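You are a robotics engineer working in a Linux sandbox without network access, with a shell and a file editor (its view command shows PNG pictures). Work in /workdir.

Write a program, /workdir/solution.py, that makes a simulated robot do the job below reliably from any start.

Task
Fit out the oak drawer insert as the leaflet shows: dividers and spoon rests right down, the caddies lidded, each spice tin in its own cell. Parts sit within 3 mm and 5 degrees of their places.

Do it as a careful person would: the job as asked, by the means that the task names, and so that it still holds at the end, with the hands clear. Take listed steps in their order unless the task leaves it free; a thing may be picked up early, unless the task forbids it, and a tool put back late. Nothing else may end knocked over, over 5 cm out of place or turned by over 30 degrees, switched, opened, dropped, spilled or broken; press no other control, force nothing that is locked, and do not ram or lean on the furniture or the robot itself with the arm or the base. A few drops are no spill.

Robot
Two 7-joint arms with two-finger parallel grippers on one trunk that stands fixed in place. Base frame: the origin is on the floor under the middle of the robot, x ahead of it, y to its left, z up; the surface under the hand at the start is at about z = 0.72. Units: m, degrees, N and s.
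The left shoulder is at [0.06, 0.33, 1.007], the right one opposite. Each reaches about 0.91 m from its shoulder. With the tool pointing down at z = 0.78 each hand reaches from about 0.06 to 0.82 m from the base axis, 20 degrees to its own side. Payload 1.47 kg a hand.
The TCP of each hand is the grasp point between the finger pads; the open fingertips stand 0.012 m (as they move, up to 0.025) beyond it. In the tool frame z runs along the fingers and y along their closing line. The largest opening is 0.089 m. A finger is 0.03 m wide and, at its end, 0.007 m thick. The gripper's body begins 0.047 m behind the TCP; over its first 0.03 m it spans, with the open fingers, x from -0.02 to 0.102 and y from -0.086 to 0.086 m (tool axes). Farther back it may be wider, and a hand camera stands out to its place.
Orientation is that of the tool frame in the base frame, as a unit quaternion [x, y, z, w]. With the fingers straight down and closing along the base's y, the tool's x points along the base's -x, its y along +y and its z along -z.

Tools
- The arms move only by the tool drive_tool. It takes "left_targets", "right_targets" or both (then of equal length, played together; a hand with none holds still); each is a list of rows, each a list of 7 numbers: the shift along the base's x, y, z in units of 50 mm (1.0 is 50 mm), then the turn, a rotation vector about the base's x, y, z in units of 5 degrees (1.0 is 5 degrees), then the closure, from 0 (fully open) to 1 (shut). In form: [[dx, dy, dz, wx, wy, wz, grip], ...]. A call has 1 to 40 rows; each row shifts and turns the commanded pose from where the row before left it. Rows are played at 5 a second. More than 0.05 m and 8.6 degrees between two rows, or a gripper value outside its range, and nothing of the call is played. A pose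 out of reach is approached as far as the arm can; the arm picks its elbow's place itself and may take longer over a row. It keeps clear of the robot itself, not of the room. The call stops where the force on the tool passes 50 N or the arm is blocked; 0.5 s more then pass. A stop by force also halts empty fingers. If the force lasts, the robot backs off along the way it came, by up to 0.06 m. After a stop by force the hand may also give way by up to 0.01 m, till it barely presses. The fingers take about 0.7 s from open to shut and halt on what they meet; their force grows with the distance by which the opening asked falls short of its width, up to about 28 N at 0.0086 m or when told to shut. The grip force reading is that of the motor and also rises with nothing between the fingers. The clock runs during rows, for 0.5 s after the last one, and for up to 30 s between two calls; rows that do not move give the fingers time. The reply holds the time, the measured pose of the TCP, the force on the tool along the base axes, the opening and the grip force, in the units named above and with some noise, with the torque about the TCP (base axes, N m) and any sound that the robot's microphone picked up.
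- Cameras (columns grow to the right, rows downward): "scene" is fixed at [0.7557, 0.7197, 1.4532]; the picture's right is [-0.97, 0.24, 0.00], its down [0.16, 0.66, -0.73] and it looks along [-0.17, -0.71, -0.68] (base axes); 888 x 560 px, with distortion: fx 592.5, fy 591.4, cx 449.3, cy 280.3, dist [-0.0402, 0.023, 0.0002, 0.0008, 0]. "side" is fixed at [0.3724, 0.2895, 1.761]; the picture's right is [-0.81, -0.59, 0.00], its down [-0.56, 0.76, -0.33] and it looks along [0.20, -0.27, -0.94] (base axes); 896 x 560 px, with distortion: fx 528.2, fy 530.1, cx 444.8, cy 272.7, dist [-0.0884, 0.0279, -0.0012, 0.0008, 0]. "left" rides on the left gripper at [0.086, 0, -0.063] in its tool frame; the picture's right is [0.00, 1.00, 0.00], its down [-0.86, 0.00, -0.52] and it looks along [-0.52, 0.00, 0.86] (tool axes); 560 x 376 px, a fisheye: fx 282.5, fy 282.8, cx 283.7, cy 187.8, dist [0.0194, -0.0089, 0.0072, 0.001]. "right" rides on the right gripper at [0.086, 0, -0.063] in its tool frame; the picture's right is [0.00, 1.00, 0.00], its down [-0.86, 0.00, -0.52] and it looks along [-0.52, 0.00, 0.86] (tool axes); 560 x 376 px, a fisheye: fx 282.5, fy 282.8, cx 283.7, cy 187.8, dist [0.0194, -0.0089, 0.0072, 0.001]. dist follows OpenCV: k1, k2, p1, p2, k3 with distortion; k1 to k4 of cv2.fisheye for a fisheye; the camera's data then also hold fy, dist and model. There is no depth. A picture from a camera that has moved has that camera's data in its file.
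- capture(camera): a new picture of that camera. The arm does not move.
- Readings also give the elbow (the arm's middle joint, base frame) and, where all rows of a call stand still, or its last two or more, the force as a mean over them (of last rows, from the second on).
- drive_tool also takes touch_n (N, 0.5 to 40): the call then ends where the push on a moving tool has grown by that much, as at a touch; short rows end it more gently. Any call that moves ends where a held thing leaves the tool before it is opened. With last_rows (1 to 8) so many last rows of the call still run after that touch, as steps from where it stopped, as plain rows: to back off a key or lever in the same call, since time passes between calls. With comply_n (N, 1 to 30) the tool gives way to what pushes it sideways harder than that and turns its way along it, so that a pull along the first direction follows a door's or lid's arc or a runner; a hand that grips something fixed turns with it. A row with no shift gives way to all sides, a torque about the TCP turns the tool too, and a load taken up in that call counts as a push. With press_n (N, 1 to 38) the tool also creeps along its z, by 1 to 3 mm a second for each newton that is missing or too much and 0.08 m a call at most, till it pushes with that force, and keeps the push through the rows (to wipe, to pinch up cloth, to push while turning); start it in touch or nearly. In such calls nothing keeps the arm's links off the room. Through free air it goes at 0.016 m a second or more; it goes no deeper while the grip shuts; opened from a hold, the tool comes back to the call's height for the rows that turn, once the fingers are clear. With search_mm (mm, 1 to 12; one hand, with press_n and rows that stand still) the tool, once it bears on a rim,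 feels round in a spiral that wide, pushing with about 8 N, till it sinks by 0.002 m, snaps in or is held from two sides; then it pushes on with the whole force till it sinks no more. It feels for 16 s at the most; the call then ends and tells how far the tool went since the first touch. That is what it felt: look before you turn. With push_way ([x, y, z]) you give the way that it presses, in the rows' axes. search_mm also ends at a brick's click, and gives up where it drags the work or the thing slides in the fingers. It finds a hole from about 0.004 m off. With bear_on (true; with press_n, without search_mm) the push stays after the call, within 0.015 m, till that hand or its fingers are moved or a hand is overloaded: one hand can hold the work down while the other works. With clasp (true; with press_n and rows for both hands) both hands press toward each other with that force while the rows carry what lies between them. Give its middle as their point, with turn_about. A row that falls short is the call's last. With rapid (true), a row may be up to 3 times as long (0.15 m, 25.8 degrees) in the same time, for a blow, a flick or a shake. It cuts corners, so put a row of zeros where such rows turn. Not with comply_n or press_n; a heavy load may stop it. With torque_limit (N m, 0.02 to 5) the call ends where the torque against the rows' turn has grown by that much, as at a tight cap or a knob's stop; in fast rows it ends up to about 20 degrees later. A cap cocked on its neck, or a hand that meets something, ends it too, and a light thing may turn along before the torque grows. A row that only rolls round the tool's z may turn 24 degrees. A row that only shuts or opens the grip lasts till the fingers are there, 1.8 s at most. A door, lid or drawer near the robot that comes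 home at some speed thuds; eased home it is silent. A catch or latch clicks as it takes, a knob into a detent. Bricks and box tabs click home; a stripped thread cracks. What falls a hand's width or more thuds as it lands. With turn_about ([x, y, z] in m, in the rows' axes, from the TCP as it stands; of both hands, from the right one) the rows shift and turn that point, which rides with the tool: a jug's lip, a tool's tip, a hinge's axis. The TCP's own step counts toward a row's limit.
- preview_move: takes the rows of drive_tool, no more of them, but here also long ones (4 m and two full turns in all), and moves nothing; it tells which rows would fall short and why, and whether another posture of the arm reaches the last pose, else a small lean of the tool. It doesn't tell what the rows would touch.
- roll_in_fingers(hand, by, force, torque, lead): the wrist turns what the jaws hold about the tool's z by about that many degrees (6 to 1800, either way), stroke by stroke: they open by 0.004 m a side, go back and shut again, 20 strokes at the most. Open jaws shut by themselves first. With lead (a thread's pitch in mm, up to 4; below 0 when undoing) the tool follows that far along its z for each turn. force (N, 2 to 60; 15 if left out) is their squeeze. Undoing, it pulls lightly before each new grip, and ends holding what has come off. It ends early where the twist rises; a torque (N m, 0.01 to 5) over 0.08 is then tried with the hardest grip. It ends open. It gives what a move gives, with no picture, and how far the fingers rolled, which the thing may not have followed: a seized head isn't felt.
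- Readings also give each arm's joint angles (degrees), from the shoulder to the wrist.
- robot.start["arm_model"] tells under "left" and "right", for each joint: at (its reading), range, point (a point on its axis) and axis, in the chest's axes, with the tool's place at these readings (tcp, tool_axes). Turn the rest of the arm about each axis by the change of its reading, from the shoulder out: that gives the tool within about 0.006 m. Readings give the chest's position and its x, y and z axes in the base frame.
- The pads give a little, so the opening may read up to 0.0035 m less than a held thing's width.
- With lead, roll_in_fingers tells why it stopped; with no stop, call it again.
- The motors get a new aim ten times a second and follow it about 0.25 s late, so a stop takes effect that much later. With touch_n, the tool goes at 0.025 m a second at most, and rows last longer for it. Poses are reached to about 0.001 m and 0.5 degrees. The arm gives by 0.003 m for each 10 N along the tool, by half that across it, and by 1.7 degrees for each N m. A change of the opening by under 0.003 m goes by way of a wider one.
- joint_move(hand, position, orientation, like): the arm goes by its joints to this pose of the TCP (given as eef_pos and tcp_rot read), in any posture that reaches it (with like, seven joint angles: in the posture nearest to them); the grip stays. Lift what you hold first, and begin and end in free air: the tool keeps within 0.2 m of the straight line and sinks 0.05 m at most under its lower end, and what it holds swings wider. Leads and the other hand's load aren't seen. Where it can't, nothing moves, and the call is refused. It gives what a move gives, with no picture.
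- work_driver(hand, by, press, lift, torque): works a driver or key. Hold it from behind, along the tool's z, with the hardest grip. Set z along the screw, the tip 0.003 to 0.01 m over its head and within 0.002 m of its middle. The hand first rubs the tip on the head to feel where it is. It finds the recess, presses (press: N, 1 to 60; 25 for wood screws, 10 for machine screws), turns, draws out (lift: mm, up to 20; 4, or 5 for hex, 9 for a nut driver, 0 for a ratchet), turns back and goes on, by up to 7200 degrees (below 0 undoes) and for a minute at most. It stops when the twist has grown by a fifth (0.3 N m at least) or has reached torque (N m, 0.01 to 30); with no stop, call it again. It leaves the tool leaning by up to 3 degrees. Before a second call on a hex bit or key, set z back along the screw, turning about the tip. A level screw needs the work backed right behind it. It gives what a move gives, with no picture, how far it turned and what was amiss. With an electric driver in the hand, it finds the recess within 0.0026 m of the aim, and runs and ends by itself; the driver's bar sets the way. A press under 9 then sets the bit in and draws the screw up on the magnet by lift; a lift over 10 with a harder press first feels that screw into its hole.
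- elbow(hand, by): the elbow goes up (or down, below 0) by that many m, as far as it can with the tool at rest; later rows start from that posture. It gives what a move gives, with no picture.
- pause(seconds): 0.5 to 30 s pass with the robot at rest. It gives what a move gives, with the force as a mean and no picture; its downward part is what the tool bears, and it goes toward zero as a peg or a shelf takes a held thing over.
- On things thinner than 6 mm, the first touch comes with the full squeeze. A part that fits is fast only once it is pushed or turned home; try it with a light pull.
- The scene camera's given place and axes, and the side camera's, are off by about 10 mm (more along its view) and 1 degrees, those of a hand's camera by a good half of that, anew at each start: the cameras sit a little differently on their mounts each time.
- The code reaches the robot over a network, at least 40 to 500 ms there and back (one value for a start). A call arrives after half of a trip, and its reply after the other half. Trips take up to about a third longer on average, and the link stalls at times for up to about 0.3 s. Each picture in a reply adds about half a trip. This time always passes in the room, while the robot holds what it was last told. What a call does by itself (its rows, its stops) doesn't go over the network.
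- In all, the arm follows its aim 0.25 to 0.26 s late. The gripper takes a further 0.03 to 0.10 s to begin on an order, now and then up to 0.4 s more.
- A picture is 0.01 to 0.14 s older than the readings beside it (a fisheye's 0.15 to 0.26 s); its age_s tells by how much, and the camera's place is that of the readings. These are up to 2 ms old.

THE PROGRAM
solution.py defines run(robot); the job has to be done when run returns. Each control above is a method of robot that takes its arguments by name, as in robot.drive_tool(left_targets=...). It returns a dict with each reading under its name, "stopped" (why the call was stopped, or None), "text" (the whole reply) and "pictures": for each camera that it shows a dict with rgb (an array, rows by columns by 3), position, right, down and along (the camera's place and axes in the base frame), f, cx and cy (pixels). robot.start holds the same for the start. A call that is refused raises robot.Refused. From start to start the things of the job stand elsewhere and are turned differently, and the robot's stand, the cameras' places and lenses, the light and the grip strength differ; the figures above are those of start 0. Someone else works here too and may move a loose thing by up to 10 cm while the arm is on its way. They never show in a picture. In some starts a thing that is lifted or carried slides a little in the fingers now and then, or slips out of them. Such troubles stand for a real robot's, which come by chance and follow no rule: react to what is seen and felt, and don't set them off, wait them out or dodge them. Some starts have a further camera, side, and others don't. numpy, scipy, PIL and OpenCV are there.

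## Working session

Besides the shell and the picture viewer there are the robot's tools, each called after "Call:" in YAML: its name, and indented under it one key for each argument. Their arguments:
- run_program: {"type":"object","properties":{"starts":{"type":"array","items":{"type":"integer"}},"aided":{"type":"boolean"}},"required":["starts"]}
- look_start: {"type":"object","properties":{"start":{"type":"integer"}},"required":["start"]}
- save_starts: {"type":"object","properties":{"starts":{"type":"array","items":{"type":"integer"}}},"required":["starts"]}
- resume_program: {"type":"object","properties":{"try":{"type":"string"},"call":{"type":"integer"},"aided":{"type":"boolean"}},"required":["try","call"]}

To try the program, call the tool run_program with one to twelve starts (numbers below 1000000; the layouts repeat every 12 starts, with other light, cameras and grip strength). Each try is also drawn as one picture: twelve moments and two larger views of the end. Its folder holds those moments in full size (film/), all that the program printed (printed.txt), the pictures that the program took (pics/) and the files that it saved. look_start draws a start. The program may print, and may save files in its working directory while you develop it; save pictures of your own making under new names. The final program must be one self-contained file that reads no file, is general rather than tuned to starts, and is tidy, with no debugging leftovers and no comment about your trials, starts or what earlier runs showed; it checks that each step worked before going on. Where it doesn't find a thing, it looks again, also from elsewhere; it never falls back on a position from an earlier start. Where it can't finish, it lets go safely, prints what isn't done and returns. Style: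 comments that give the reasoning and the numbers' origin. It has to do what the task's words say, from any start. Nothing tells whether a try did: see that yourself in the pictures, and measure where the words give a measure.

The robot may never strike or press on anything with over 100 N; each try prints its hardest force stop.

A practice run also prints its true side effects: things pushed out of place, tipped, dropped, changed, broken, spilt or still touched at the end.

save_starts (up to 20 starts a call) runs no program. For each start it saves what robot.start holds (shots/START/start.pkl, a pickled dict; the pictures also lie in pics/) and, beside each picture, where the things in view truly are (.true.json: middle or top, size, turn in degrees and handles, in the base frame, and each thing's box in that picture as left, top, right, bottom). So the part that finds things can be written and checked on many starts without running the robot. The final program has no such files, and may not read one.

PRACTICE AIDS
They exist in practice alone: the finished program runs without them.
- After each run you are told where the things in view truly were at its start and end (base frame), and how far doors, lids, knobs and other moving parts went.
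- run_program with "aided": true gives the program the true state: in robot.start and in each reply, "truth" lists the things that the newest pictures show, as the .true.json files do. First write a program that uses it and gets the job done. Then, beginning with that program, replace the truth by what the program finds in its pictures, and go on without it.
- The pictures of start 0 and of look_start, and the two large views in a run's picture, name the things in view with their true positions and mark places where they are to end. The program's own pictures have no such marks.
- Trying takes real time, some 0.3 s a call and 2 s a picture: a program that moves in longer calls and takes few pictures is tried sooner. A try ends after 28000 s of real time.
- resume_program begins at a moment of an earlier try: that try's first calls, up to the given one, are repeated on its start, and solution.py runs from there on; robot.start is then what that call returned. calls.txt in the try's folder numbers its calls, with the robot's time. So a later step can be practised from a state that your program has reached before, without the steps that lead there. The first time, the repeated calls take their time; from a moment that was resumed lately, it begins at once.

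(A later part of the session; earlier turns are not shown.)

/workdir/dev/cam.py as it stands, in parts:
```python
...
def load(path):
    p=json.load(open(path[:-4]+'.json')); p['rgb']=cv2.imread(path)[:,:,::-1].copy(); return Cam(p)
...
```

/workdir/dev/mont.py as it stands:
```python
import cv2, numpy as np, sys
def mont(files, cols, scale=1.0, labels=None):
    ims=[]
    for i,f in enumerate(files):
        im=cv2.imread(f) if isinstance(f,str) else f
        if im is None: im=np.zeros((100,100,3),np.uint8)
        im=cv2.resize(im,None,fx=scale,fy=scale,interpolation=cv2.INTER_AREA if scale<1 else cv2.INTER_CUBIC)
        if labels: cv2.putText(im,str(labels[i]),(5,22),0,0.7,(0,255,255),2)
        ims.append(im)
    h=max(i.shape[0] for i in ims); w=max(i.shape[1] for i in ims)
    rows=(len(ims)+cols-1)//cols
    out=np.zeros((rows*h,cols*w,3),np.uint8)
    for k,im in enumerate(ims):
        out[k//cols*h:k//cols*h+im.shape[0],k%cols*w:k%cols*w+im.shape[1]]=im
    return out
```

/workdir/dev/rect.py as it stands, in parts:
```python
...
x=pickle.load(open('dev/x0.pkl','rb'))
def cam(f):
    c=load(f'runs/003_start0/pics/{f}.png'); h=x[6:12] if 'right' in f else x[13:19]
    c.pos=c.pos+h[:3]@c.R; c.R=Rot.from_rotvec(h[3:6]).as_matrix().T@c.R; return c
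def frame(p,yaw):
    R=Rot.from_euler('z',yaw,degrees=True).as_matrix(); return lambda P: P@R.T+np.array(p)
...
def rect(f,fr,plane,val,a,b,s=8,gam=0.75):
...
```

Call:
run_program:
  starts: [0,12]

```text
start 0: the program ran to its end; ended at 69 s after 31 calls; force stops 1, the hardest at 50 N; side effects: none; picture: runs/005_start0/film.png
truly, at the start (base frame, m): oak drawer insert middle [0.571, -0.001, 0.748], turned -104.0 degrees; long divider middle [0.75, -0.01, 0.747], turned -90.0 degrees; cross divider middle [0.615, 0.29, 0.747], turned 0.0 degrees; long divider middle [0.792, -0.01, 0.747], turned -90.0 degrees; cross divider middle [0.615, 0.246, 0.747], turned 0.0 degrees; spoon rest middle [0.5, 0.394, 0.745], turned 17.0 degrees; spoon rest middle [0.578, 0.396, 0.745], turned -3.0 degrees; spoon rest middle [0.81, 0.336, 0.745], turned 7.0 degrees; pepper tin middle [0.427, -0.318, 0.751], turned -61.0 degrees; paprika tin middle [0.607, -0.272, 0.751], turned -94.0 degrees; thyme tin middle [0.54, -0.347, 0.751], turned -89.0 degrees; curry tin middle [0.52, -0.273, 0.751], turned -92.0 degrees; walnut caddy middle [0.694, -0.278, 0.749], turned -85.0 degrees; caddy lid middle [0.773, -0.291, 0.733], turned -92.0 degrees; walnut caddy middle [0.633, -0.378, 0.749], turned -102.0 degrees; caddy lid middle [0.738, -0.397, 0.733], turned -102.0 degrees
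truly, at the end (base frame, m): oak drawer insert middle [0.571, -0.001, 0.748], turned -104.0 degrees; long divider middle [0.75, -0.01, 0.747], turned -90.0 degrees; cross divider middle [0.615, 0.29, 0.747], turned 0.0 degrees; long divider middle [0.792, -0.01, 0.747], turned -90.0 degrees; cross divider middle [0.615, 0.246, 0.747], turned 0.0 degrees; spoon rest middle [0.5, 0.394, 0.745], turned 17.0 degrees; spoon rest middle [0.578, 0.396, 0.745], turned -3.0 degrees; spoon rest middle [0.81, 0.336, 0.745], turned 7.0 degrees; pepper tin middle [0.427, -0.318, 0.751], turned -61.0 degrees; paprika tin middle [0.607, -0.272, 0.751], turned -94.0 degrees; thyme tin middle [0.54, -0.347, 0.751], turned -89.0 degrees; curry tin middle [0.52, -0.273, 0.751], turned -92.0 degrees; walnut caddy middle [0.694, -0.278, 0.749], turned -85.0 degrees; caddy lid middle [0.773, -0.291, 0.733], turned -92.0 degrees; walnut caddy middle [0.633, -0.378, 0.749], turned -102.0 degrees; caddy lid middle [0.739, -0.386, 0.733], turned -104.0 degrees
_wrist_force: [0.4, -0.2, 0.2]
right_moment: [0.02, -0.03, 0.0]
right_opening: 0.0
right_finger_force: 22.8
right_joint angles: [40.9, 7.6, -9.2, 153.5, 3.7, 19.8, 40.5]
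right_elbow: [0.1329, -0.2772, 1.2909]
right joints allow a turn about the tool's z of: [140.0, -260.0]
chest position: [0.0, 0.0, 1.007]
chest axes: [[1.0, 0.0, 0.0], [0.0, 1.0, 0.0], [0.0, 0.0, 1.0]]
stops so far: 1, the hardest at 50 N
stopped in row 7 (right hand): the force on the tool changed by as much as was asked; the commanded pose now lies on the row's line, as far along as the tool got
t: 64.8
left_eef_pos: [0.4993, 0.0289, 0.9885]
left_tcp_rot: [0.614, 0.616, -0.349, 0.349]
left_wrist_force: [0.3, 0.5, 0.1]
left_moment: [-0.01, 0.01, -0.01]
left_opening: 0.0889
left_finger_force: 0.0
left_joint angles: [16.8, 3.4, -0.6, 124.5, 72.7, 59.7, 61.4]
left_elbow: [0.1266, 0.3116, 1.2969]
right_eef_pos: [0.3584, -0.1504, 0.7446]
right_tcp_rot: [0.994, -0.105, -0.005, 0.003]
right_wrist_force: [0.4, -0.2, 0.2]
right_moment: [0.02, -0.03, 0.0]
right_opening: 0.0
right_finger_force: 22.8
right_joint angles: [40.9, 7.6, -9.2, 153.5, 3.7, 19.8, 40.5]
right_elbow: [0.1329, -0.2772, 1.2909]
right joints allow a turn about the tool's z of: [140.0, -260.0]
chest position: [0.0, 0.0, 1.007]
chest axes: [[1.0, 0.0, 0.0], [0.0, 1.0, 0.0], [0.0, 0.0, 1.0]]
stops so far: 1, the hardest at 50 N
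stopped in row 7 (right hand): the force on the tool changed by as much as was asked; the commanded pose now lies on the row's line, as far along as the tool got
t: 66.7
left_eef_pos: [0.4993, 0.029, 0.9885]
left_tcp_rot: [0.614, 0.616, -0.349, 0.349]
left_wrist_force: [0.5, 0.3, 0.3]
left_mean force: [-0.09, -0.1, -0.19]
left_moment: [0.0, -0.03, 0.01]
left_opening: 0.0889
left_finger_force: 0.1
left_joint angles: [16.8, 3.4, -0.6, 124.5, 72.7, 59.7, 61.4]
left_elbow: [0.1266, 0.3116, 1.2969]
right_eef_pos: [0.3585, -0.1504, 0.7446]
right_tcp_rot: [0.994, -0.106, -0.005, 0.003]
right_wrist_force: [-0.7, -0.5, -0.7]
right_mean force: [0.0, 0.02, -0.19]
right_moment: [-0.02, 0.0, 0.03]
right_opening: 0.0
right_finger_force: 23.2
right_joint angles: [40.9, 7.5, -9.2, 153.5, 3.7, 19.8, 40.5]
right_elbow: [0.1329, -0.2772, 1.2909]
chest position: [0.0, 0.0, 1.007]
chest axes: [[1.0, 0.0, 0.0], [0.0, 1.0, 0.0], [0.0, 0.0, 1.0]]
stops so far: 1, the hardest at 50 N
right [0.36, -0.15, 0.8, -180.0, 0.0, 0.0] err [1.3, -1.3, -0.4] [-0.34, 0.57, -12.17] F [0.7, 0.0, -0.1] op 0.0 23.0 stop None j7 43.5 t 68.4 real 1.1

start 12: the program ran to its end; ended at 70 s after 31 calls; force stops 0; side effects: none; picture: runs/005_start12/film.png
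truly, at the start (base frame, m): oak drawer insert middle [0.571, -0.001, 0.748], turned -104.0 degrees; long divider middle [0.75, -0.01, 0.747], turned -90.0 degrees; cross divider middle [0.615, 0.29, 0.747], turned 0.0 degrees; long divider middle [0.792, -0.01, 0.747], turned -90.0 degrees; cross divider middle [0.615, 0.246, 0.747], turned 0.0 degrees; spoon rest middle [0.5, 0.394, 0.745], turned 17.0 degrees; spoon rest middle [0.578, 0.396, 0.745], turned -3.0 degrees; spoon rest middle [0.81, 0.336, 0.745], turned 7.0 degrees; pepper tin middle [0.427, -0.318, 0.751], turned -61.0 degrees; paprika tin middle [0.607, -0.272, 0.751], turned -94.0 degrees; thyme tin middle [0.54, -0.347, 0.751], turned -89.0 degrees; curry tin middle [0.52, -0.273, 0.751], turned -92.0 degrees; walnut caddy middle [0.694, -0.278, 0.749], turned -85.0 degrees; caddy lid middle [0.773, -0.291, 0.733], turned -92.0 degrees; walnut caddy middle [0.633, -0.378, 0.749], turned -102.0 degrees; caddy lid middle [0.738, -0.397, 0.733], turned -102.0 degrees
truly, at the end (base frame, m): oak drawer insert middle [0.571, -0.001, 0.748], turned -104.0 degrees; long divider middle [0.75, -0.01, 0.747], turned -90.0 degrees; cross divider middle [0.615, 0.29, 0.747], turned 0.0 degrees; long divider middle [0.792, -0.01, 0.747], turned -90.0 degrees; cross divider middle [0.615, 0.246, 0.747], turned 0.0 degrees; spoon rest middle [0.5, 0.394, 0.745], turned 17.0 degrees; spoon rest middle [0.578, 0.396, 0.745], turned -3.0 degrees; spoon rest middle [0.81, 0.336, 0.745], turned 7.0 degrees; pepper tin middle [0.427, -0.318, 0.751], turned -61.0 degrees; paprika tin middle [0.607, -0.272, 0.751], turned -94.0 degrees; thyme tin middle [0.54, -0.347, 0.751], turned -89.0 degrees; curry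 tin middle [0.52, -0.273, 0.751], turned -92.0 degrees; walnut caddy middle [0.694, -0.278, 0.749], turned -85.0 degrees; caddy lid middle [0.773, -0.291, 0.733], turned -92.0 degrees; walnut caddy middle [0.633, -0.378, 0.749], turned -102.0 degrees; caddy lid middle [0.505, -0.109, 0.745], turned -100.0 degrees
: [0.1254, 0.3064, 1.2964]
right_eef_pos: [0.3597, -0.1499, 0.7444]
right_tcp_rot: [0.707, 0.707, 0.0, 0.0]
right_wrist_force: [-0.1, -0.5, 0.0]
right_moment: [0.0, 0.03, -0.02]
right_opening: 0.0
right_finger_force: 20.0
right_joint angles: [25.5, 7.6, 5.1, 153.7, -2.0, 18.8, -57.6]
right_elbow: [0.1403, -0.2875, 1.2907]
right joints allow a turn about the tool's z of: [280.0, -160.0]
chest position: [0.0001, -0.0, 1.007]
chest axes: [[1.0, 0.0, 0.0], [0.0, 1.0, 0.0], [0.0, 0.0, 1.0]]
stopped in row 8 (right hand): the force on the tool changed by as much as was asked; the commanded pose now lies on the row's line, as far along as the tool got
t: 65.7
left_eef_pos: [0.4988, 0.029, 0.99]
left_tcp_rot: [0.616, 0.615, -0.348, 0.348]
left_wrist_force: [0.3, 0.7, 0.0]
left_moment: [0.03, -0.03, 0.02]
left_opening: 0.0887
left_finger_force: 0.0
left_joint angles: [25.3, 3.4, -9.3, 124.4, 72.7, 60.2, 61.4]
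left_elbow: [0.1254, 0.3064, 1.2964]
right_eef_pos: [0.3597, -0.1499, 0.7444]
right_tcp_rot: [0.707, 0.707, 0.0, 0.0]
right_wrist_force: [-0.1, -0.5, 0.0]
right_moment: [0.0, 0.03, -0.02]
right_opening: 0.0
right_finger_force: 20.0
right_joint angles: [25.5, 7.6, 5.1, 153.7, -2.0, 18.8, -57.6]
right_elbow: [0.1403, -0.2875, 1.2907]
right joints allow a turn about the tool's z of: [280.0, -160.0]
chest position: [0.0001, -0.0, 1.007]
chest axes: [[1.0, 0.0, 0.0], [0.0, 1.0, 0.0], [0.0, 0.0, 1.0]]
stopped in row 8 (right hand): the force on the tool changed by as much as was asked; the commanded pose now lies on the row's line, as far along as the tool got
t: 67.7
left_eef_pos: [0.4989, 0.0291, 0.99]
left_tcp_rot: [0.616, 0.615, -0.348, 0.348]
left_wrist_force: [0.1, 1.0, -0.2]
left_mean force: [-0.09, -0.13, 0.01]
left_moment: [0.02, 0.01, -0.01]
left_opening: 0.0887
left_finger_force: 0.0
left_joint angles: [25.3, 3.4, -9.3, 124.4, 72.7, 60.2, 61.4]
left_elbow: [0.1254, 0.3064, 1.2964]
right_eef_pos: [0.3597, -0.1499, 0.7444]
right_tcp_rot: [0.707, 0.707, 0.0, 0.0]
right_wrist_force: [-1.1, 0.0, -0.3]
right_mean force: [-0.11, -0.02, -0.19]
right_moment: [0.0, 0.02, 0.01]
right_opening: 0.0
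right_finger_force: 19.9
right_joint angles: [25.5, 7.5, 5.1, 153.7, -2.0, 18.8, -57.6]
right_elbow: [0.1403, -0.2875, 1.2907]
chest position: [0.0001, -0.0, 1.007]
chest axes: [[1.0, 0.0, 0.0], [0.0, 1.0, 0.0], [0.0, 0.0, 1.0]]
right [0.36, -0.15, 0.8, -180.0, 0.0, 0.0] err [0.1, 1.1, 0.9] [0.0, 0.0, 90.0] F [-0.2, 0.5, -0.6] op 0.0 20.0 stop None j7 -59.5 t 69.4 real 1.3
```

```bash
cd /workdir; ls -la --time-style=full-iso runs runs/00[45]*
```

```text
runs:
total 24
drwxr-xr-x 6 agent agent 4096 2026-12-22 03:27:26.838592360 +0000 .
drwxr-xr-x 8 agent agent 4096 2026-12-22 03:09:25.750552847 +0000 ..
drwxr-xr-x 4 agent agent 4096 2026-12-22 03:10:32.070555271 +0000 002_start0
drwxr-xr-x 4 agent agent 4096 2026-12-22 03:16:35.478568553 +0000 003_start0
drwxr-xr-x 4 agent agent 4096 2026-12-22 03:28:52.254595482 +0000 005_start0
drwxr-xr-x 4 agent agent 4096 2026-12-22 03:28:50.402595414 +0000 005_start12

runs/005_start0:
total 1564
drwxr-xr-x 4 agent agent    4096 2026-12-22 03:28:52.254595482 +0000 .
drwxr-xr-x 6 agent agent    4096 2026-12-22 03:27:26.838592360 +0000 ..
-rw-r--r-- 1 agent agent     612 1970-01-01 00:00:00.000000000 +0000 calls.txt
drwxr-xr-x 2 agent agent    4096 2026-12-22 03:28:52.238595481 +0000 film
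-rw-r--r-- 1 agent agent 1563680 1970-01-01 00:00:00.000000000 +0000 film.png
drwxr-xr-x 2 agent agent    4096 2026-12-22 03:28:18.790753463 +0000 pics
-rw-r--r-- 1 agent agent   10292 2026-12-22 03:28:36.642594911 +0000 printed.txt
-rw-r--r-- 1 agent agent    2802 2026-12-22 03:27:25.660277980 +0000 solution.py

runs/005_start12:
total 1580
drwxr-xr-x 4 agent agent    4096 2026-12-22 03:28:50.402595414 +0000 .
drwxr-xr-x 6 agent agent    4096 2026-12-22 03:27:26.838592360 +0000 ..
-rw-r--r-- 1 agent agent     612 1970-01-01 00:00:00.000000000 +0000 calls.txt
drwxr-xr-x 2 agent agent    4096 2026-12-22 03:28:50.390595414 +0000 film
-rw-r--r-- 1 agent agent 1581561 1970-01-01 00:00:00.000000000 +0000 film.png
drwxr-xr-x 2 agent agent    4096 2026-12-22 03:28:20.715686698 +0000 pics
-rw-r--r-- 1 agent agent    7105 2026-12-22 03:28:40.454906032 +0000 printed.txt
-rw-r--r-- 1 agent agent    2802 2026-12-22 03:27:26.843432129 +0000 solution.py
```

```bash
cd /workdir; grep -E "^(left|right) \[|^stopped" runs/005_start0/printed.txt | cut -c1-260; echo; grep -E "^(left|right) \[|^stopped" runs/005_start12/printed.txt | cut -c1-200 | head -14; python3 -c "
import pickle
for i in range(32):
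    d=pickle.load(open(f'shots/{i}/start.pkl','rb')); print(i,d['left_tcp_rot'],d['right_tcp_rot'],d['right_joint angles'])
" | awk 'NR%2==1 || NR<6'; python3 -c "
import sys,glob; sys.path.insert(0,'dev')
from mont import *
f=sorted(glob.glob('runs/005_start0/pics/*.png'))[4:]
cv2.imwrite('view/a.png',mont(f,3,1.0,[x.split('/')[-1] for x in f]))"
```

```text
right [0.5, -0.14, 0.92, -270.0, 0.0, 0.0] err [-0.1, -1.3, -1.4] [-0.0, 0.16, -0.16] F [0.9, 1.0, 0.1] op 0.0888 0.1 stop None j7 111.6 t 7.5 real 4.8
left [0.5, 0.15, 1.0, 270.0, 0.0, 0.0] err [-0.3, 1.5, -1.4] [-0.24, -0.08, 0.16] F [-1.0, -0.2, 0.4] op 0.0889 0.0 stop None j7 112.2 t 15.3 real 5.8
left [0.5, 0.03, 0.99, 270.0, 59.0, 0.0] err [-0.6, -1.0, -1.2] [-0.15, 0.08, 0.14] F [-0.9, 0.0, -1.0] op 0.0889 0.0 stop None j7 61.3 t 18.1 real 3.2
right [0.5, -0.14, 0.92, -270.0, 0.0, 0.0] err [-0.1, -1.6, -1.1] [-0.0, 0.16, 0.08] F [0.0, -0.1, 0.5] op 0.0618 0.0 stop None j7 111.4 t 20.7 real 1.6
right [0.5, -0.14, 0.92, -270.0, 0.0, 0.0] err [-0.1, -1.6, -1.1] [-0.0, 0.16, 0.08] F [-0.4, -0.9, -0.4] op 0.0178 0.0 stop None j7 111.4 t 23.4 real 1.5
right [0.5, -0.14, 0.92, -180.0, 0.0, 0.0] err [-0.7, -2.0, -0.7] [-0.23, -0.11, -0.11] F [-0.5, -0.6, -0.6] op 0.0178 0.0 stop None j7 22.3 t 27.6 real 2.6
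right [0.738, -0.397, 0.85, -192.0, 0.0, 0.0] err [0.1, -0.2, -1.2] [-0.22, 0.14, 0.29] F [0.1, 0.1, -0.1] op 0.0355 0.0 stop None j7 -1.9 t 31.4 real 2.6
right [0.738, -0.397, 0.78, -192.0, 0.0, 0.0] err [-0.9, -0.7, -1.8] [-0.22, 0.14, 0.29] F [0.8, 0.0, 0.4] op 0.0355 0.0 stop None j7 -2.7 t 33.8 real 1.8
right [0.738, -0.397, 0.76, -192.0, 0.0, 0.0] err [-0.2, 0.2, -1.6] [-0.22, 0.14, 0.29] F [-0.2, -0.2, 0.1] op 0.0348 0.1 stop None j7 -2.7 t 36.4 real 1.5
right [0.738, -0.397, 0.76, -192.0, 0.0, 0.0] err [-0.3, 0.1, -1.7] [-0.22, 0.14, -0.17] F [0.6, -1.1, -0.3] op 0.0157 28.0 stop None j7 -2.3 t 38.9 real 2.1
right [0.738, -0.397, 0.86, -192.0, 0.0, 0.0] err [-0.3, -0.8, 0.7] [-0.22, 0.14, -0.17] F [0.6, -0.7, 0.8] op 0.0 20.4 stop None j7 -0.9 t 40.6 real 1.8
right [0.5, -0.1, 0.98, -180.0, 0.0, 0.0] err [235.4, -299.2, -122.5] [-0.0, 0.46, -12.17] F [-0.3, -0.1, -0.9] op 0.0 20.3 stop stopped in row 1 (right hand): the held thing left the tool; the commanded pose is now the measured one j7 -1.2 t 42.1 real 1.1
stopped in row 1 (right hand): the held thing left the tool; the commanded pose is now the measured one
right [0.5, -0.1, 1.01, -270.0, 0.0, 0.0] err [3.7, 0.8, 1.4] [0.08, 0.08, -12.18] F [0.9, -0.1, 0.0] op 0.0 20.1 stop None j7 127.7 t 46.3 real 3.1
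right [0.738, -0.397, 0.86, -192.0, 0.0, 0.0] err [2.0, 2.1, 4.6] [-0.22, 0.14, -12.13] F [0.4, 0.2, 0.3] op 0.0 20.0 stop None j7 11.1 t 50.5 real 2.7
right [0.738, -0.397, 0.77, -192.0, 0.0, 0.0] err [0.0, 0.2, 1.3] [-0.14, 0.82, -12.13] F [-0.6, 0.0, 0.3] op 0.0 20.0 stop stopped in row 3 (right hand): the force on the tool passed its limit at 50 N (the readings are from after the stop); the commanded pose
stopped in row 3 (right hand): the force on the tool passed its limit at 50 N (the readings are from after the stop); the commanded pose is now the measured one
right [0.738, -0.397, 0.75, -192.0, 0.0, 0.0] err [0.4, 0.3, 21.3] [-0.14, 0.82, -12.13] F [0.0, 0.4, 0.7] op 0.0 19.9 stop stopped in row 2 (right hand): the force on the tool changed by as much as was asked; the commanded pose now lies on the row's line, as 
stopped in row 2 (right hand): the force on the tool changed by as much as was asked; the commanded pose now lies on the row's line, as far along as the tool got
right [0.7384, -0.3967, 0.7713, -192.0, 0.0, 0.0] err [-0.8, -1.2, -1.0] [-0.14, 0.82, -12.13] F [0.1, -0.6, 0.0] op 0.0359 0.1 stop None j7 10.0 t 56.4 real 2.0
right [0.738, -0.397, 0.86, -192.0, 0.0, 0.0] err [0.3, 0.5, -2.3] [-0.16, 0.71, -12.13] F [-0.8, 0.1, 0.8] op 0.0359 0.0 stop None j7 11.3 t 57.8 real 1.2
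right [0.36, -0.15, 0.8, -180.0, 0.0, 0.0] err [-1.7, -0.3, -1.1] [-0.46, 0.57, -12.06] F [0.4, 0.1, -0.3] op 0.0 23.2 stop None j7 44.1 t 61.0 real 2.8
right [0.36, -0.15, 0.755, -180.0, 0.0, 0.0] err [-2.1, -0.3, -1.8] [-0.34, 0.57, -12.06] F [-1.2, -0.4, -0.3] op 0.0 22.6 stop None j7 41.2 t 62.6 real 1.1
right [0.36, -0.15, 0.735, -180.0, 0.0, 0.0] err [-1.6, -0.4, 9.6] [-0.34, 0.57, -12.06] F [0.4, -0.2, 0.2] op 0.0 22.8 stop stopped in row 7 (right hand): the force on the tool changed by as much as was asked; the commanded pose now lies on the row's line, as
stopped in row 7 (right hand): the force on the tool changed by as much as was asked; the commanded pose now lies on the row's line, as far along as the tool got
stopped in row 7 (right hand): the force on the tool changed by as much as was asked; the commanded pose now lies on the row's line, as far along as the tool got
right [0.36, -0.15, 0.8, -180.0, 0.0, 0.0] err [1.3, -1.3, -0.4] [-0.34, 0.57, -12.17] F [0.7, 0.0, -0.1] op 0.0 23.0 stop None j7 43.5 t 68.4 real 1.1

right [0.5, -0.14, 0.92, -270.0, 0.0, 0.0] err [0.7, -0.8, -1.4] [-0.0, 0.16, 0.16] F [-0.3, 0.2, -0.9] op 0.0889 0.1 stop None j7 111.3 t 7.7 real 5.1
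left [0.5, 0.15, 1.0, 270.0, 0.0, 0.0] err [-1.2, 0.0, 0.6] [0.08, -0.08, 0.16] F [-0.5, 0.3, -0.2] op 0.0887 0.1 stop None j7 112.6 t 15.4 real 6.9
left [0.5, 0.03, 0.99, 270.0, 59.0, 0.0] err [-0.9, -1.1, 0.0] [0.03, -0.04, -0.07] F [0.1, -0.2, -0.2] op 0.0887 0.1 stop None j7 61.4 t 18.4 real 2.7
right [0.5, -0.14, 0.92, -270.0, 0.0, 0.0] err [0.0, -1.3, -1.3] [0.08, 0.08, 0.16] F [0.0, 0.1, -0.2] op 0.062 0.1 stop None j7 111.3 t 21.0 real 1.2
right [0.5, -0.14, 0.92, -270.0, 0.0, 0.0] err [0.0, -1.3, -1.3] [0.08, 0.08, 0.16] F [0.2, 0.7, 0.2] op 0.0172 0.0 stop None j7 111.3 t 23.8 real 1.4
right [0.5, -0.14, 0.92, -180.0, 0.0, 0.0] err [0.2, -1.1, -1.3] [-0.23, -0.11, -0.11] F [0.2, -0.2, 1.4] op 0.0172 0.0 stop None j7 22.4 t 28.2 real 2.8
right [0.738, -0.397, 0.85, -192.0, 0.0, 0.0] err [0.2, -1.8, -1.3] [0.13, 0.1, 0.07] F [-0.9, 0.7, 0.1] op 0.0354 0.2 stop None j7 -1.1 t 31.4 real 1.7
right [0.738, -0.397, 0.78, -192.0, 0.0, 0.0] err [-0.1, -2.1, -1.4] [0.1, -0.13, 0.07] F [-1.0, -0.3, 0.5] op 0.0354 0.1 stop None j7 -1.7 t 33.1 real 1.0
right [0.738, -0.397, 0.76, -192.0, 0.0, 0.0] err [0.0, -0.9, -1.8] [0.1, -0.13, 0.07] F [-1.3, 0.4, 0.3] op 0.0354 0.1 stop None j7 -1.8 t 35.9 real 2.4
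right [0.738, -0.397, 0.76, -192.0, 0.0, 0.0] err [0.0, -0.9, -1.6] [0.1, -0.13, 0.07] F [0.5, 0.0, 0.6] op 0.0159 25.3 stop None j7 -1.8 t 38.4 real 2.4
right [0.738, -0.397, 0.86, -192.0, 0.0, 0.0] err [0.3, -1.5, -0.8] [0.1, -0.13, 0.07] F [-0.3, 0.6, -0.7] op 0.0159 24.9 stop None j7 -0.5 t 40.4 real 2.3
right [0.5, -0.1, 0.98, -180.0, 0.0, 0.0] err [0.6, -0.2, -1.8] [-0.0, 0.11, -0.0] F [0.2, -0.1, 0.6] op 0.0 20.5 stop None j7 26.6 t 44.2 real 4.1
right [0.5, -0.1, 1.01, -270.0, 0.0, 0.0] err [0.8, -0.6, -31.7] [0.09, 0.09, 90.0] F [1.1, 0.9, -0.1] op 0.0 20.5 stop stopped in row 1 (right hand): the held thing left the tool; the commanded pose 
stopped in row 1 (right hand): the held thing left the tool; the commanded pose is now the measured one
0 [-0.001, 1.0, 0.0, 0.0] [0.0, 1.0, 0.0, 0.0] [68.5, -27.6, -45.8, 127.3, -20.2, 73.7, -147.9]
1 [0.0, 1.0, 0.0, 0.0] [-0.001, 1.0, 0.0, 0.0] [-65.2, -38.2, 53.7, 126.6, 30.4, 79.9, 155.8]
2 [0.0, 1.0, 0.0, 0.0] [0.0, 1.0, 0.0, 0.002] [76.3, -39.2, -42.8, 121.9, -25.5, 89.0, -138.9]
3 [0.0, 1.0, 0.0, 0.0] [0.0, 1.0, 0.0, 0.0] [64.9, -31.3, -51.1, 122.2, -24.3, 79.7, -157.2]
4 [0.0, 1.0, 0.0, 0.0] [0.0, 1.0, 0.0, 0.0] [-65.3, -38.4, 53.9, 127.0, 30.6, 79.6, 155.7]
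6 [0.0, 1.0, 0.0, 0.0] [0.001, 1.0, 0.0, 0.001] [104.9, -36.7, -85.8, 104.3, -37.2, 81.0, -153.1]
8 [0.0, 1.0, 0.0, 0.0] [0.0, 1.0, 0.0, 0.0] [74.6, -11.6, -60.0, 116.7, -10.7, 69.5, -161.1]
10 [-0.001, 1.0, 0.0, 0.0] [0.0, 1.0, 0.0, 0.0] [-49.6, -36.1, -0.7, 131.3, -0.5, 84.8, 129.9]
12 [-0.001, 1.0, 0.0, 0.0] [-0.001, 1.0, 0.0, 0.0] [75.2, -41.1, -42.6, 124.1, -26.4, 88.7, -138.8]
14 [0.0, 1.0, 0.0, 0.0] [0.0, 1.0, 0.0, 0.0] [-64.8, -39.0, 50.1, 125.4, 29.1, 83.1, 154.2]
16 [0.0, 1.0, 0.0, 0.0] [0.0, 1.0, 0.0, 0.0] [73.7, -41.6, -41.2, 123.6, -26.0, 90.1, -139.6]
18 [-0.001, 1.0, 0.0, 0.001] [-0.001, 1.0, 0.0, 0.0] [80.4, -23.1, -59.8, 127.6, -21.8, 66.1, -148.0]
20 [0.0, 1.0, 0.0, 0.0] [0.0, 1.0, 0.0, 0.001] [74.1, -43.5, -41.2, 124.1, -27.1, 91.1, -138.9]
22 [0.0, 1.0, 0.0, 0.0] [0.0, 1.0, 0.0, 0.0] [-93.9, -23.4, 81.5, 117.2, 25.0, 68.5, 157.1]
24 [0.0, 1.0, 0.0, 0.0] [0.0, 1.0, 0.0, 0.0] [77.1, -28.2, -64.5, 122.2, -26.5, 72.7, -156.0]
26 [0.0, 1.0, 0.0, 0.0] [0.0, 1.0, 0.0, 0.001] [79.3, -34.8, -47.3, 125.4, -25.2, 80.8, -138.0]
28 [0.0, 1.0, 0.0, 0.0] [0.0, 1.0, 0.0, 0.0] [87.9, -39.2, -61.0, 128.0, -34.7, 76.3, -137.3]
30 [0.0, 1.0, 0.0, 0.0] [0.0, 1.0, 0.0, 0.001] [73.4, -45.2, -40.7, 125.0, -27.7, 92.1, -138.9]
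```

View /workdir/view/a.png

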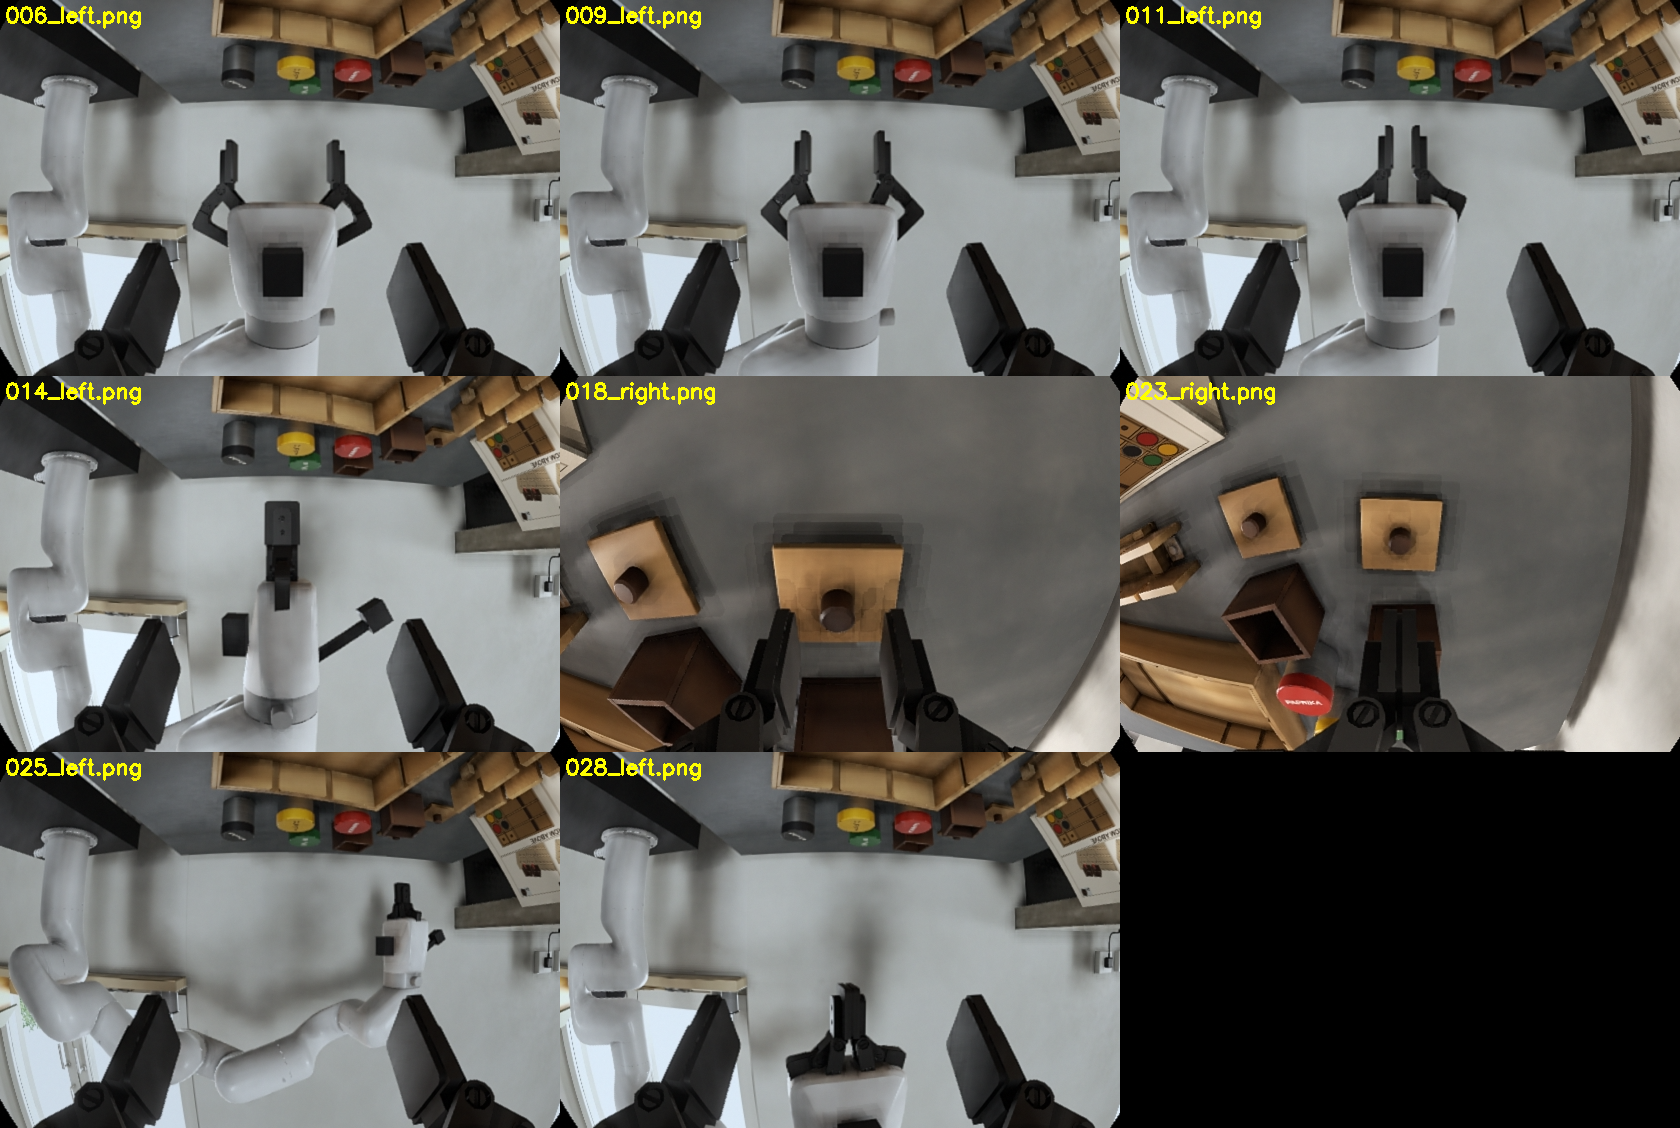

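```bash
cd /workdir; sed -i "s#def cam(f):#RUN=['runs/003_start0']\ndef cam(f):#; s#load(f'runs/003_start0/pics/{f}.png')#load(f'{RUN[0]}/pics/{f}.png')#" dev/rect.py; python3 -c "
import sys; sys.path.insert(0,'dev')
from rect import *
RUN[0]='runs/005_start0'
T=frame([0.5-0.0001,-0.14-0.0016,0.92-0.0011],0); T2=frame([0.5-0.0007,-0.14-0.002,0.92-0.0007],0)
a=[rect(f,T,'y',15,(-95,5),(-30,110),s=4,gam=0.5) for f in ('006_left','009_left','011_left')]
b=rect('014_left',T2,'y',15,(-70,130),(-30,170),s=4,gam=0.5)
RUN[0]='runs/003_start0'
Ld=frame([0.738,-0.397,0.72],-102); Cd=frame([0.633,-0.378,0.72],-102)
c=[rect('036_right',Ld,'z',z,(-36,36),(-36,36),s=4) for z in (11,27)]+[rect('033_right',Cd,'z',58,(-36,36),(-36,36),s=4,gam=0.5)]
d=[rect('041_right',Ld,'y',-29,(-36,36),(-10,30),s=4),rect('038_right',Ld,'x',-29,(-36,36),(-10,30),s=4),rect('033_right',Cd,'y',29,(-36,36),(-10,65),s=4,gam=0.5)]
cv2.imwrite('view/a.png',np.hstack(a)); cv2.imwrite('view/b.png',np.hstack([b,cv2.resize(mont(c+d,2),None,fx=8/9,fy=8/9)[:800]]))
"
```

```text
(no output)
```

View /workdir/view/a.png

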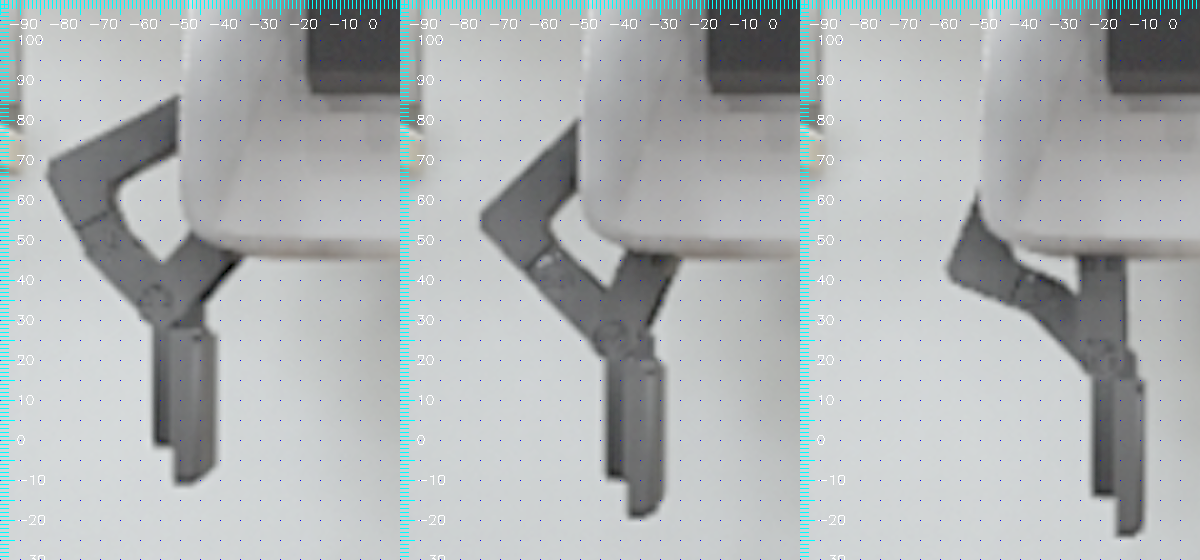

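View /workdir/view/b.png

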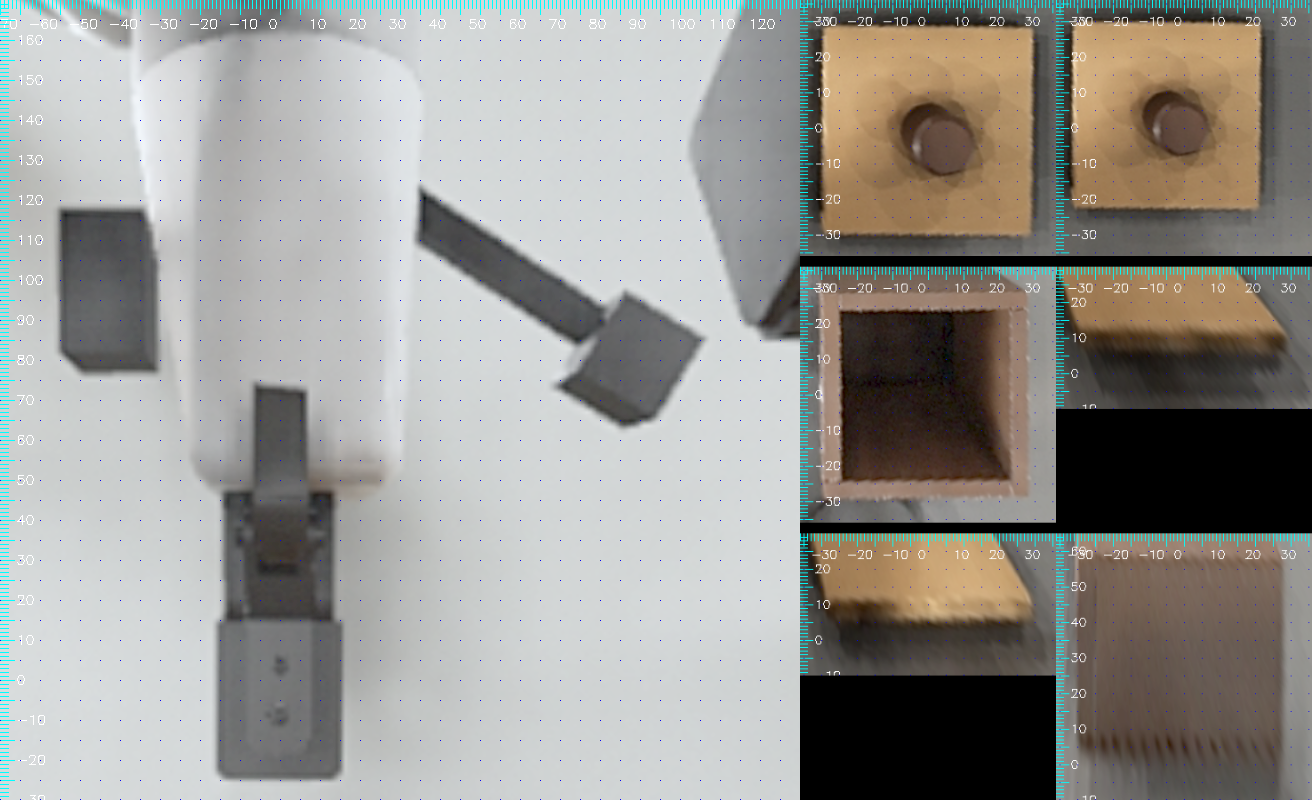

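```bash
cd /workdir; cat > dev/base.py <<'E'
import numpy as np, cv2, time, pickle
from scipy.spatial.transform import Rotation as Rot
DOWN=Rot.from_quat([0,1,0,0])
def ori(yaw=0,tilt=(0,0)):
    return Rot.from_rotvec([*tilt,0],degrees=True)*Rot.from_euler('z',yaw,degrees=True)*DOWN
def split(R):
    z=R.apply([0,0,1]); a=np.cross([0,0,-1],z); s=np.linalg.norm(a)
    t=a/max(s,1e-12)*np.degrees(np.arctan2(s,-z[2]))
    x=(Rot.from_rotvec(t,degrees=True).inv()*R).apply([-1,0,0])
    return np.degrees(np.arctan2(x[1],x[0])),t[:2]
class Arm:
    def __init__(s,robot,name):
        s.r=robot; s.n=name; s.read(robot.start); s.p=s.mp.copy(); s.R=s.mR; s.g=0.0
        s.sh=np.array([0.06,0.33 if name=='left' else -0.33]); s.sg=1 if name=='left' else -1
    def read(s,r):
        s.last=r; s.mp=np.array(r[s.n+'_eef_pos']); s.mR=Rot.from_quat(r[s.n+'_tcp_rot']); s.j7=r[s.n+'_joint angles'][6]; s.op=r[s.n+'_opening']
    def az(s,p,R):
        w=(p-0.247*R.apply([0,0,1]))[:2]-s.sh; return np.degrees(np.arctan2(w[1],w[0]))
    def rows(s,p,R,g,step=0.045,rot=8):
        y0,t0=split(s.R); y1,t1=split(R)
        dy=(y1-y0+180)%360-180
        j=s.j7+s.sg*(dy-s.az(p,R)+s.az(s.p,s.R))
        if abs(j)>185: dy-=s.sg*360*np.sign(j)
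        n=int(max(1,np.ceil(np.linalg.norm(p-s.p)/step),np.ceil(np.hypot(dy,np.linalg.norm(t1-t0))/rot)))
        Rs=[ori(y0+dy*i/n,t0+(t1-t0)*i/n) for i in range(n+1)]
        return [[*((p-s.p)/n/0.05),*((Rs[i+1]*Rs[i].inv()).as_rotvec(degrees=True)/5),g] for i in range(n)]
    def go(s,p=None,R=None,g=None,step=0.045,hold=0,show=True,extra=[],**kw):
        p=s.p if p is None else np.array(p,float); R=s.R if R is None else R; g=s.g if g is None else g
        rows=s.rows(p,R,g,step)+[list(e)+[g] for e in extra]+[[0]*6+[g]]*hold
        rows=[[float(x) for x in r] for r in rows]
        while rows:
            r=s.r.drive_tool(**{s.n+'_targets':rows[:40]},**kw); rows=rows[40:]
            if r['stopped']: break
        s.read(r); s.g=g
        if show: print(s.n,np.round(p,4).tolist(),'err',np.round((s.mp-p)*1e3,1).tolist(),np.round((s.mR*R.inv()).as_rotvec(degrees=True),2).tolist(),'F',r[s.n+'_wrist_force'],'op',s.op,r[s.n+'_finger_force'],'j7',s.j7,'t',r['t'],r['stopped'] or '',[l for l in r['text'].split('\n') if 'sound' in l or 'hear' in l or 'thud' in l])
        s.p=p.copy(); s.R=R
        if r['stopped'] or np.linalg.norm(s.mp-p)>0.007: s.p=s.mp.copy(); s.R=s.mR
        return r
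    def pic(s):
        return s.r.capture(camera=s.n)
E
cat > dev/ex4.py <<'E'
def run(robot):
    L=Arm(robot,'left'); R=Arm(robot,'right')
    T={}
    for t in robot.start['truth']['things'] if isinstance(robot.start['truth'],dict) else robot.start['truth']:
        T.setdefault(t['name'],[]).append(t)
    rng=np.random.default_rng(int(R.mp[0]*1e4))
    L.go([0.35,0.3,1.0],ori(60))
    for mode in (0,1,0,1):
        tgt=np.array([0.55,-0.15,0.85])+rng.uniform(-1,1,3)*[0.08,0.06,0.02]; Rt=ori(-180+rng.uniform(-20,20))
        R.go(tgt+[0,0,0.03],Rt,show=False); R.go(tgt,show=False)
        out=[]
        for k in range(5):
            out.append(np.round(np.r_[(R.mp-tgt)*1e3,(R.mR*Rt.inv()).as_rotvec(degrees=True)[2]],1).tolist())
            ex=[]
            if mode:
                a=np.array([1,1,1,0,0,0])*0.02+np.array([0,0,0,0,0,0.08]); A=[0,2,-1.6,1.2,-0.8,0.4,0]
                ex=[a*(A[i+1]-A[i]) for i in range(6)]
            R.go(R.p+(tgt-R.mp)*(0.7),Rot.from_rotvec((Rt*R.mR.inv()).as_rotvec()*0.7)*R.R,show=False,extra=ex)
        print('SERVO',mode,out)
    def cycle(t,z,w,g,yaw,tilt=(0,0)):
        c=np.array(t['centre'][:2]); O=ori(yaw,tilt); off=-O.apply([0,0,0.025 if w<0.03 else 0.021])
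        P=lambda z,d=0: np.r_[c+[-d*0.3,d],z]+off
        R.go(P(0.83),O,g=1-(w+0.012)/0.0889,show=False); R.go(P(z+0.02),show=False); R.go(R.p+P(z+0.02)-R.mp,show=False)
        r=R.go(R.p-[0,0,0.02],touch_n=4,step=0.005,show=False)
        print('PICK',t['name'],'g',round(g,2),r['stopped']); q=R.p.copy()
        R.go(g=g,hold=4)
        for p in (P(z+0.04),P(z+0.085),P(z+0.085,0.12),P(z+0.085),P(z+0.01)):
            R.go(p)
            if R.op<w-0.006 or R.last['stopped']:
                r=R.pic(); print('LOST',[(x['name'],x['centre'],x['tilt']) for x in (r['truth']['things'] if isinstance(r['truth'],dict) else r['truth']) if x['name']==t['name']]); R.go(np.r_[R.p[:2],0.88],g=0.2,show=False); R.go(np.r_[R.p[:2],0.88],g=0.2,show=False); return False
        R.go(q,touch_n=4,step=0.005,show=False); R.go(g=1-(w+0.012)/0.0889,hold=3,show=False); R.go(P(0.83),show=False); return True
    for t,g in zip(T['caddy lid'],(1-0.011/0.0889,1.0)[::1 if rng.random()<0.5 else -1]):
        cycle(t,0.734,0.014,g,-180,(0,-15))
    cycle(T['pepper tin'][0],0.768,0.056,1,-90)
    cycle(T['walnut caddy'][1],0.766,0.058,1,T['walnut caddy'][1]['yaw']-90)
    cycle(T['thyme tin'][0],0.768,0.056,1,-135)
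E
cat dev/base.py dev/ex4.py > solution.py
```

```text
(no output)
```

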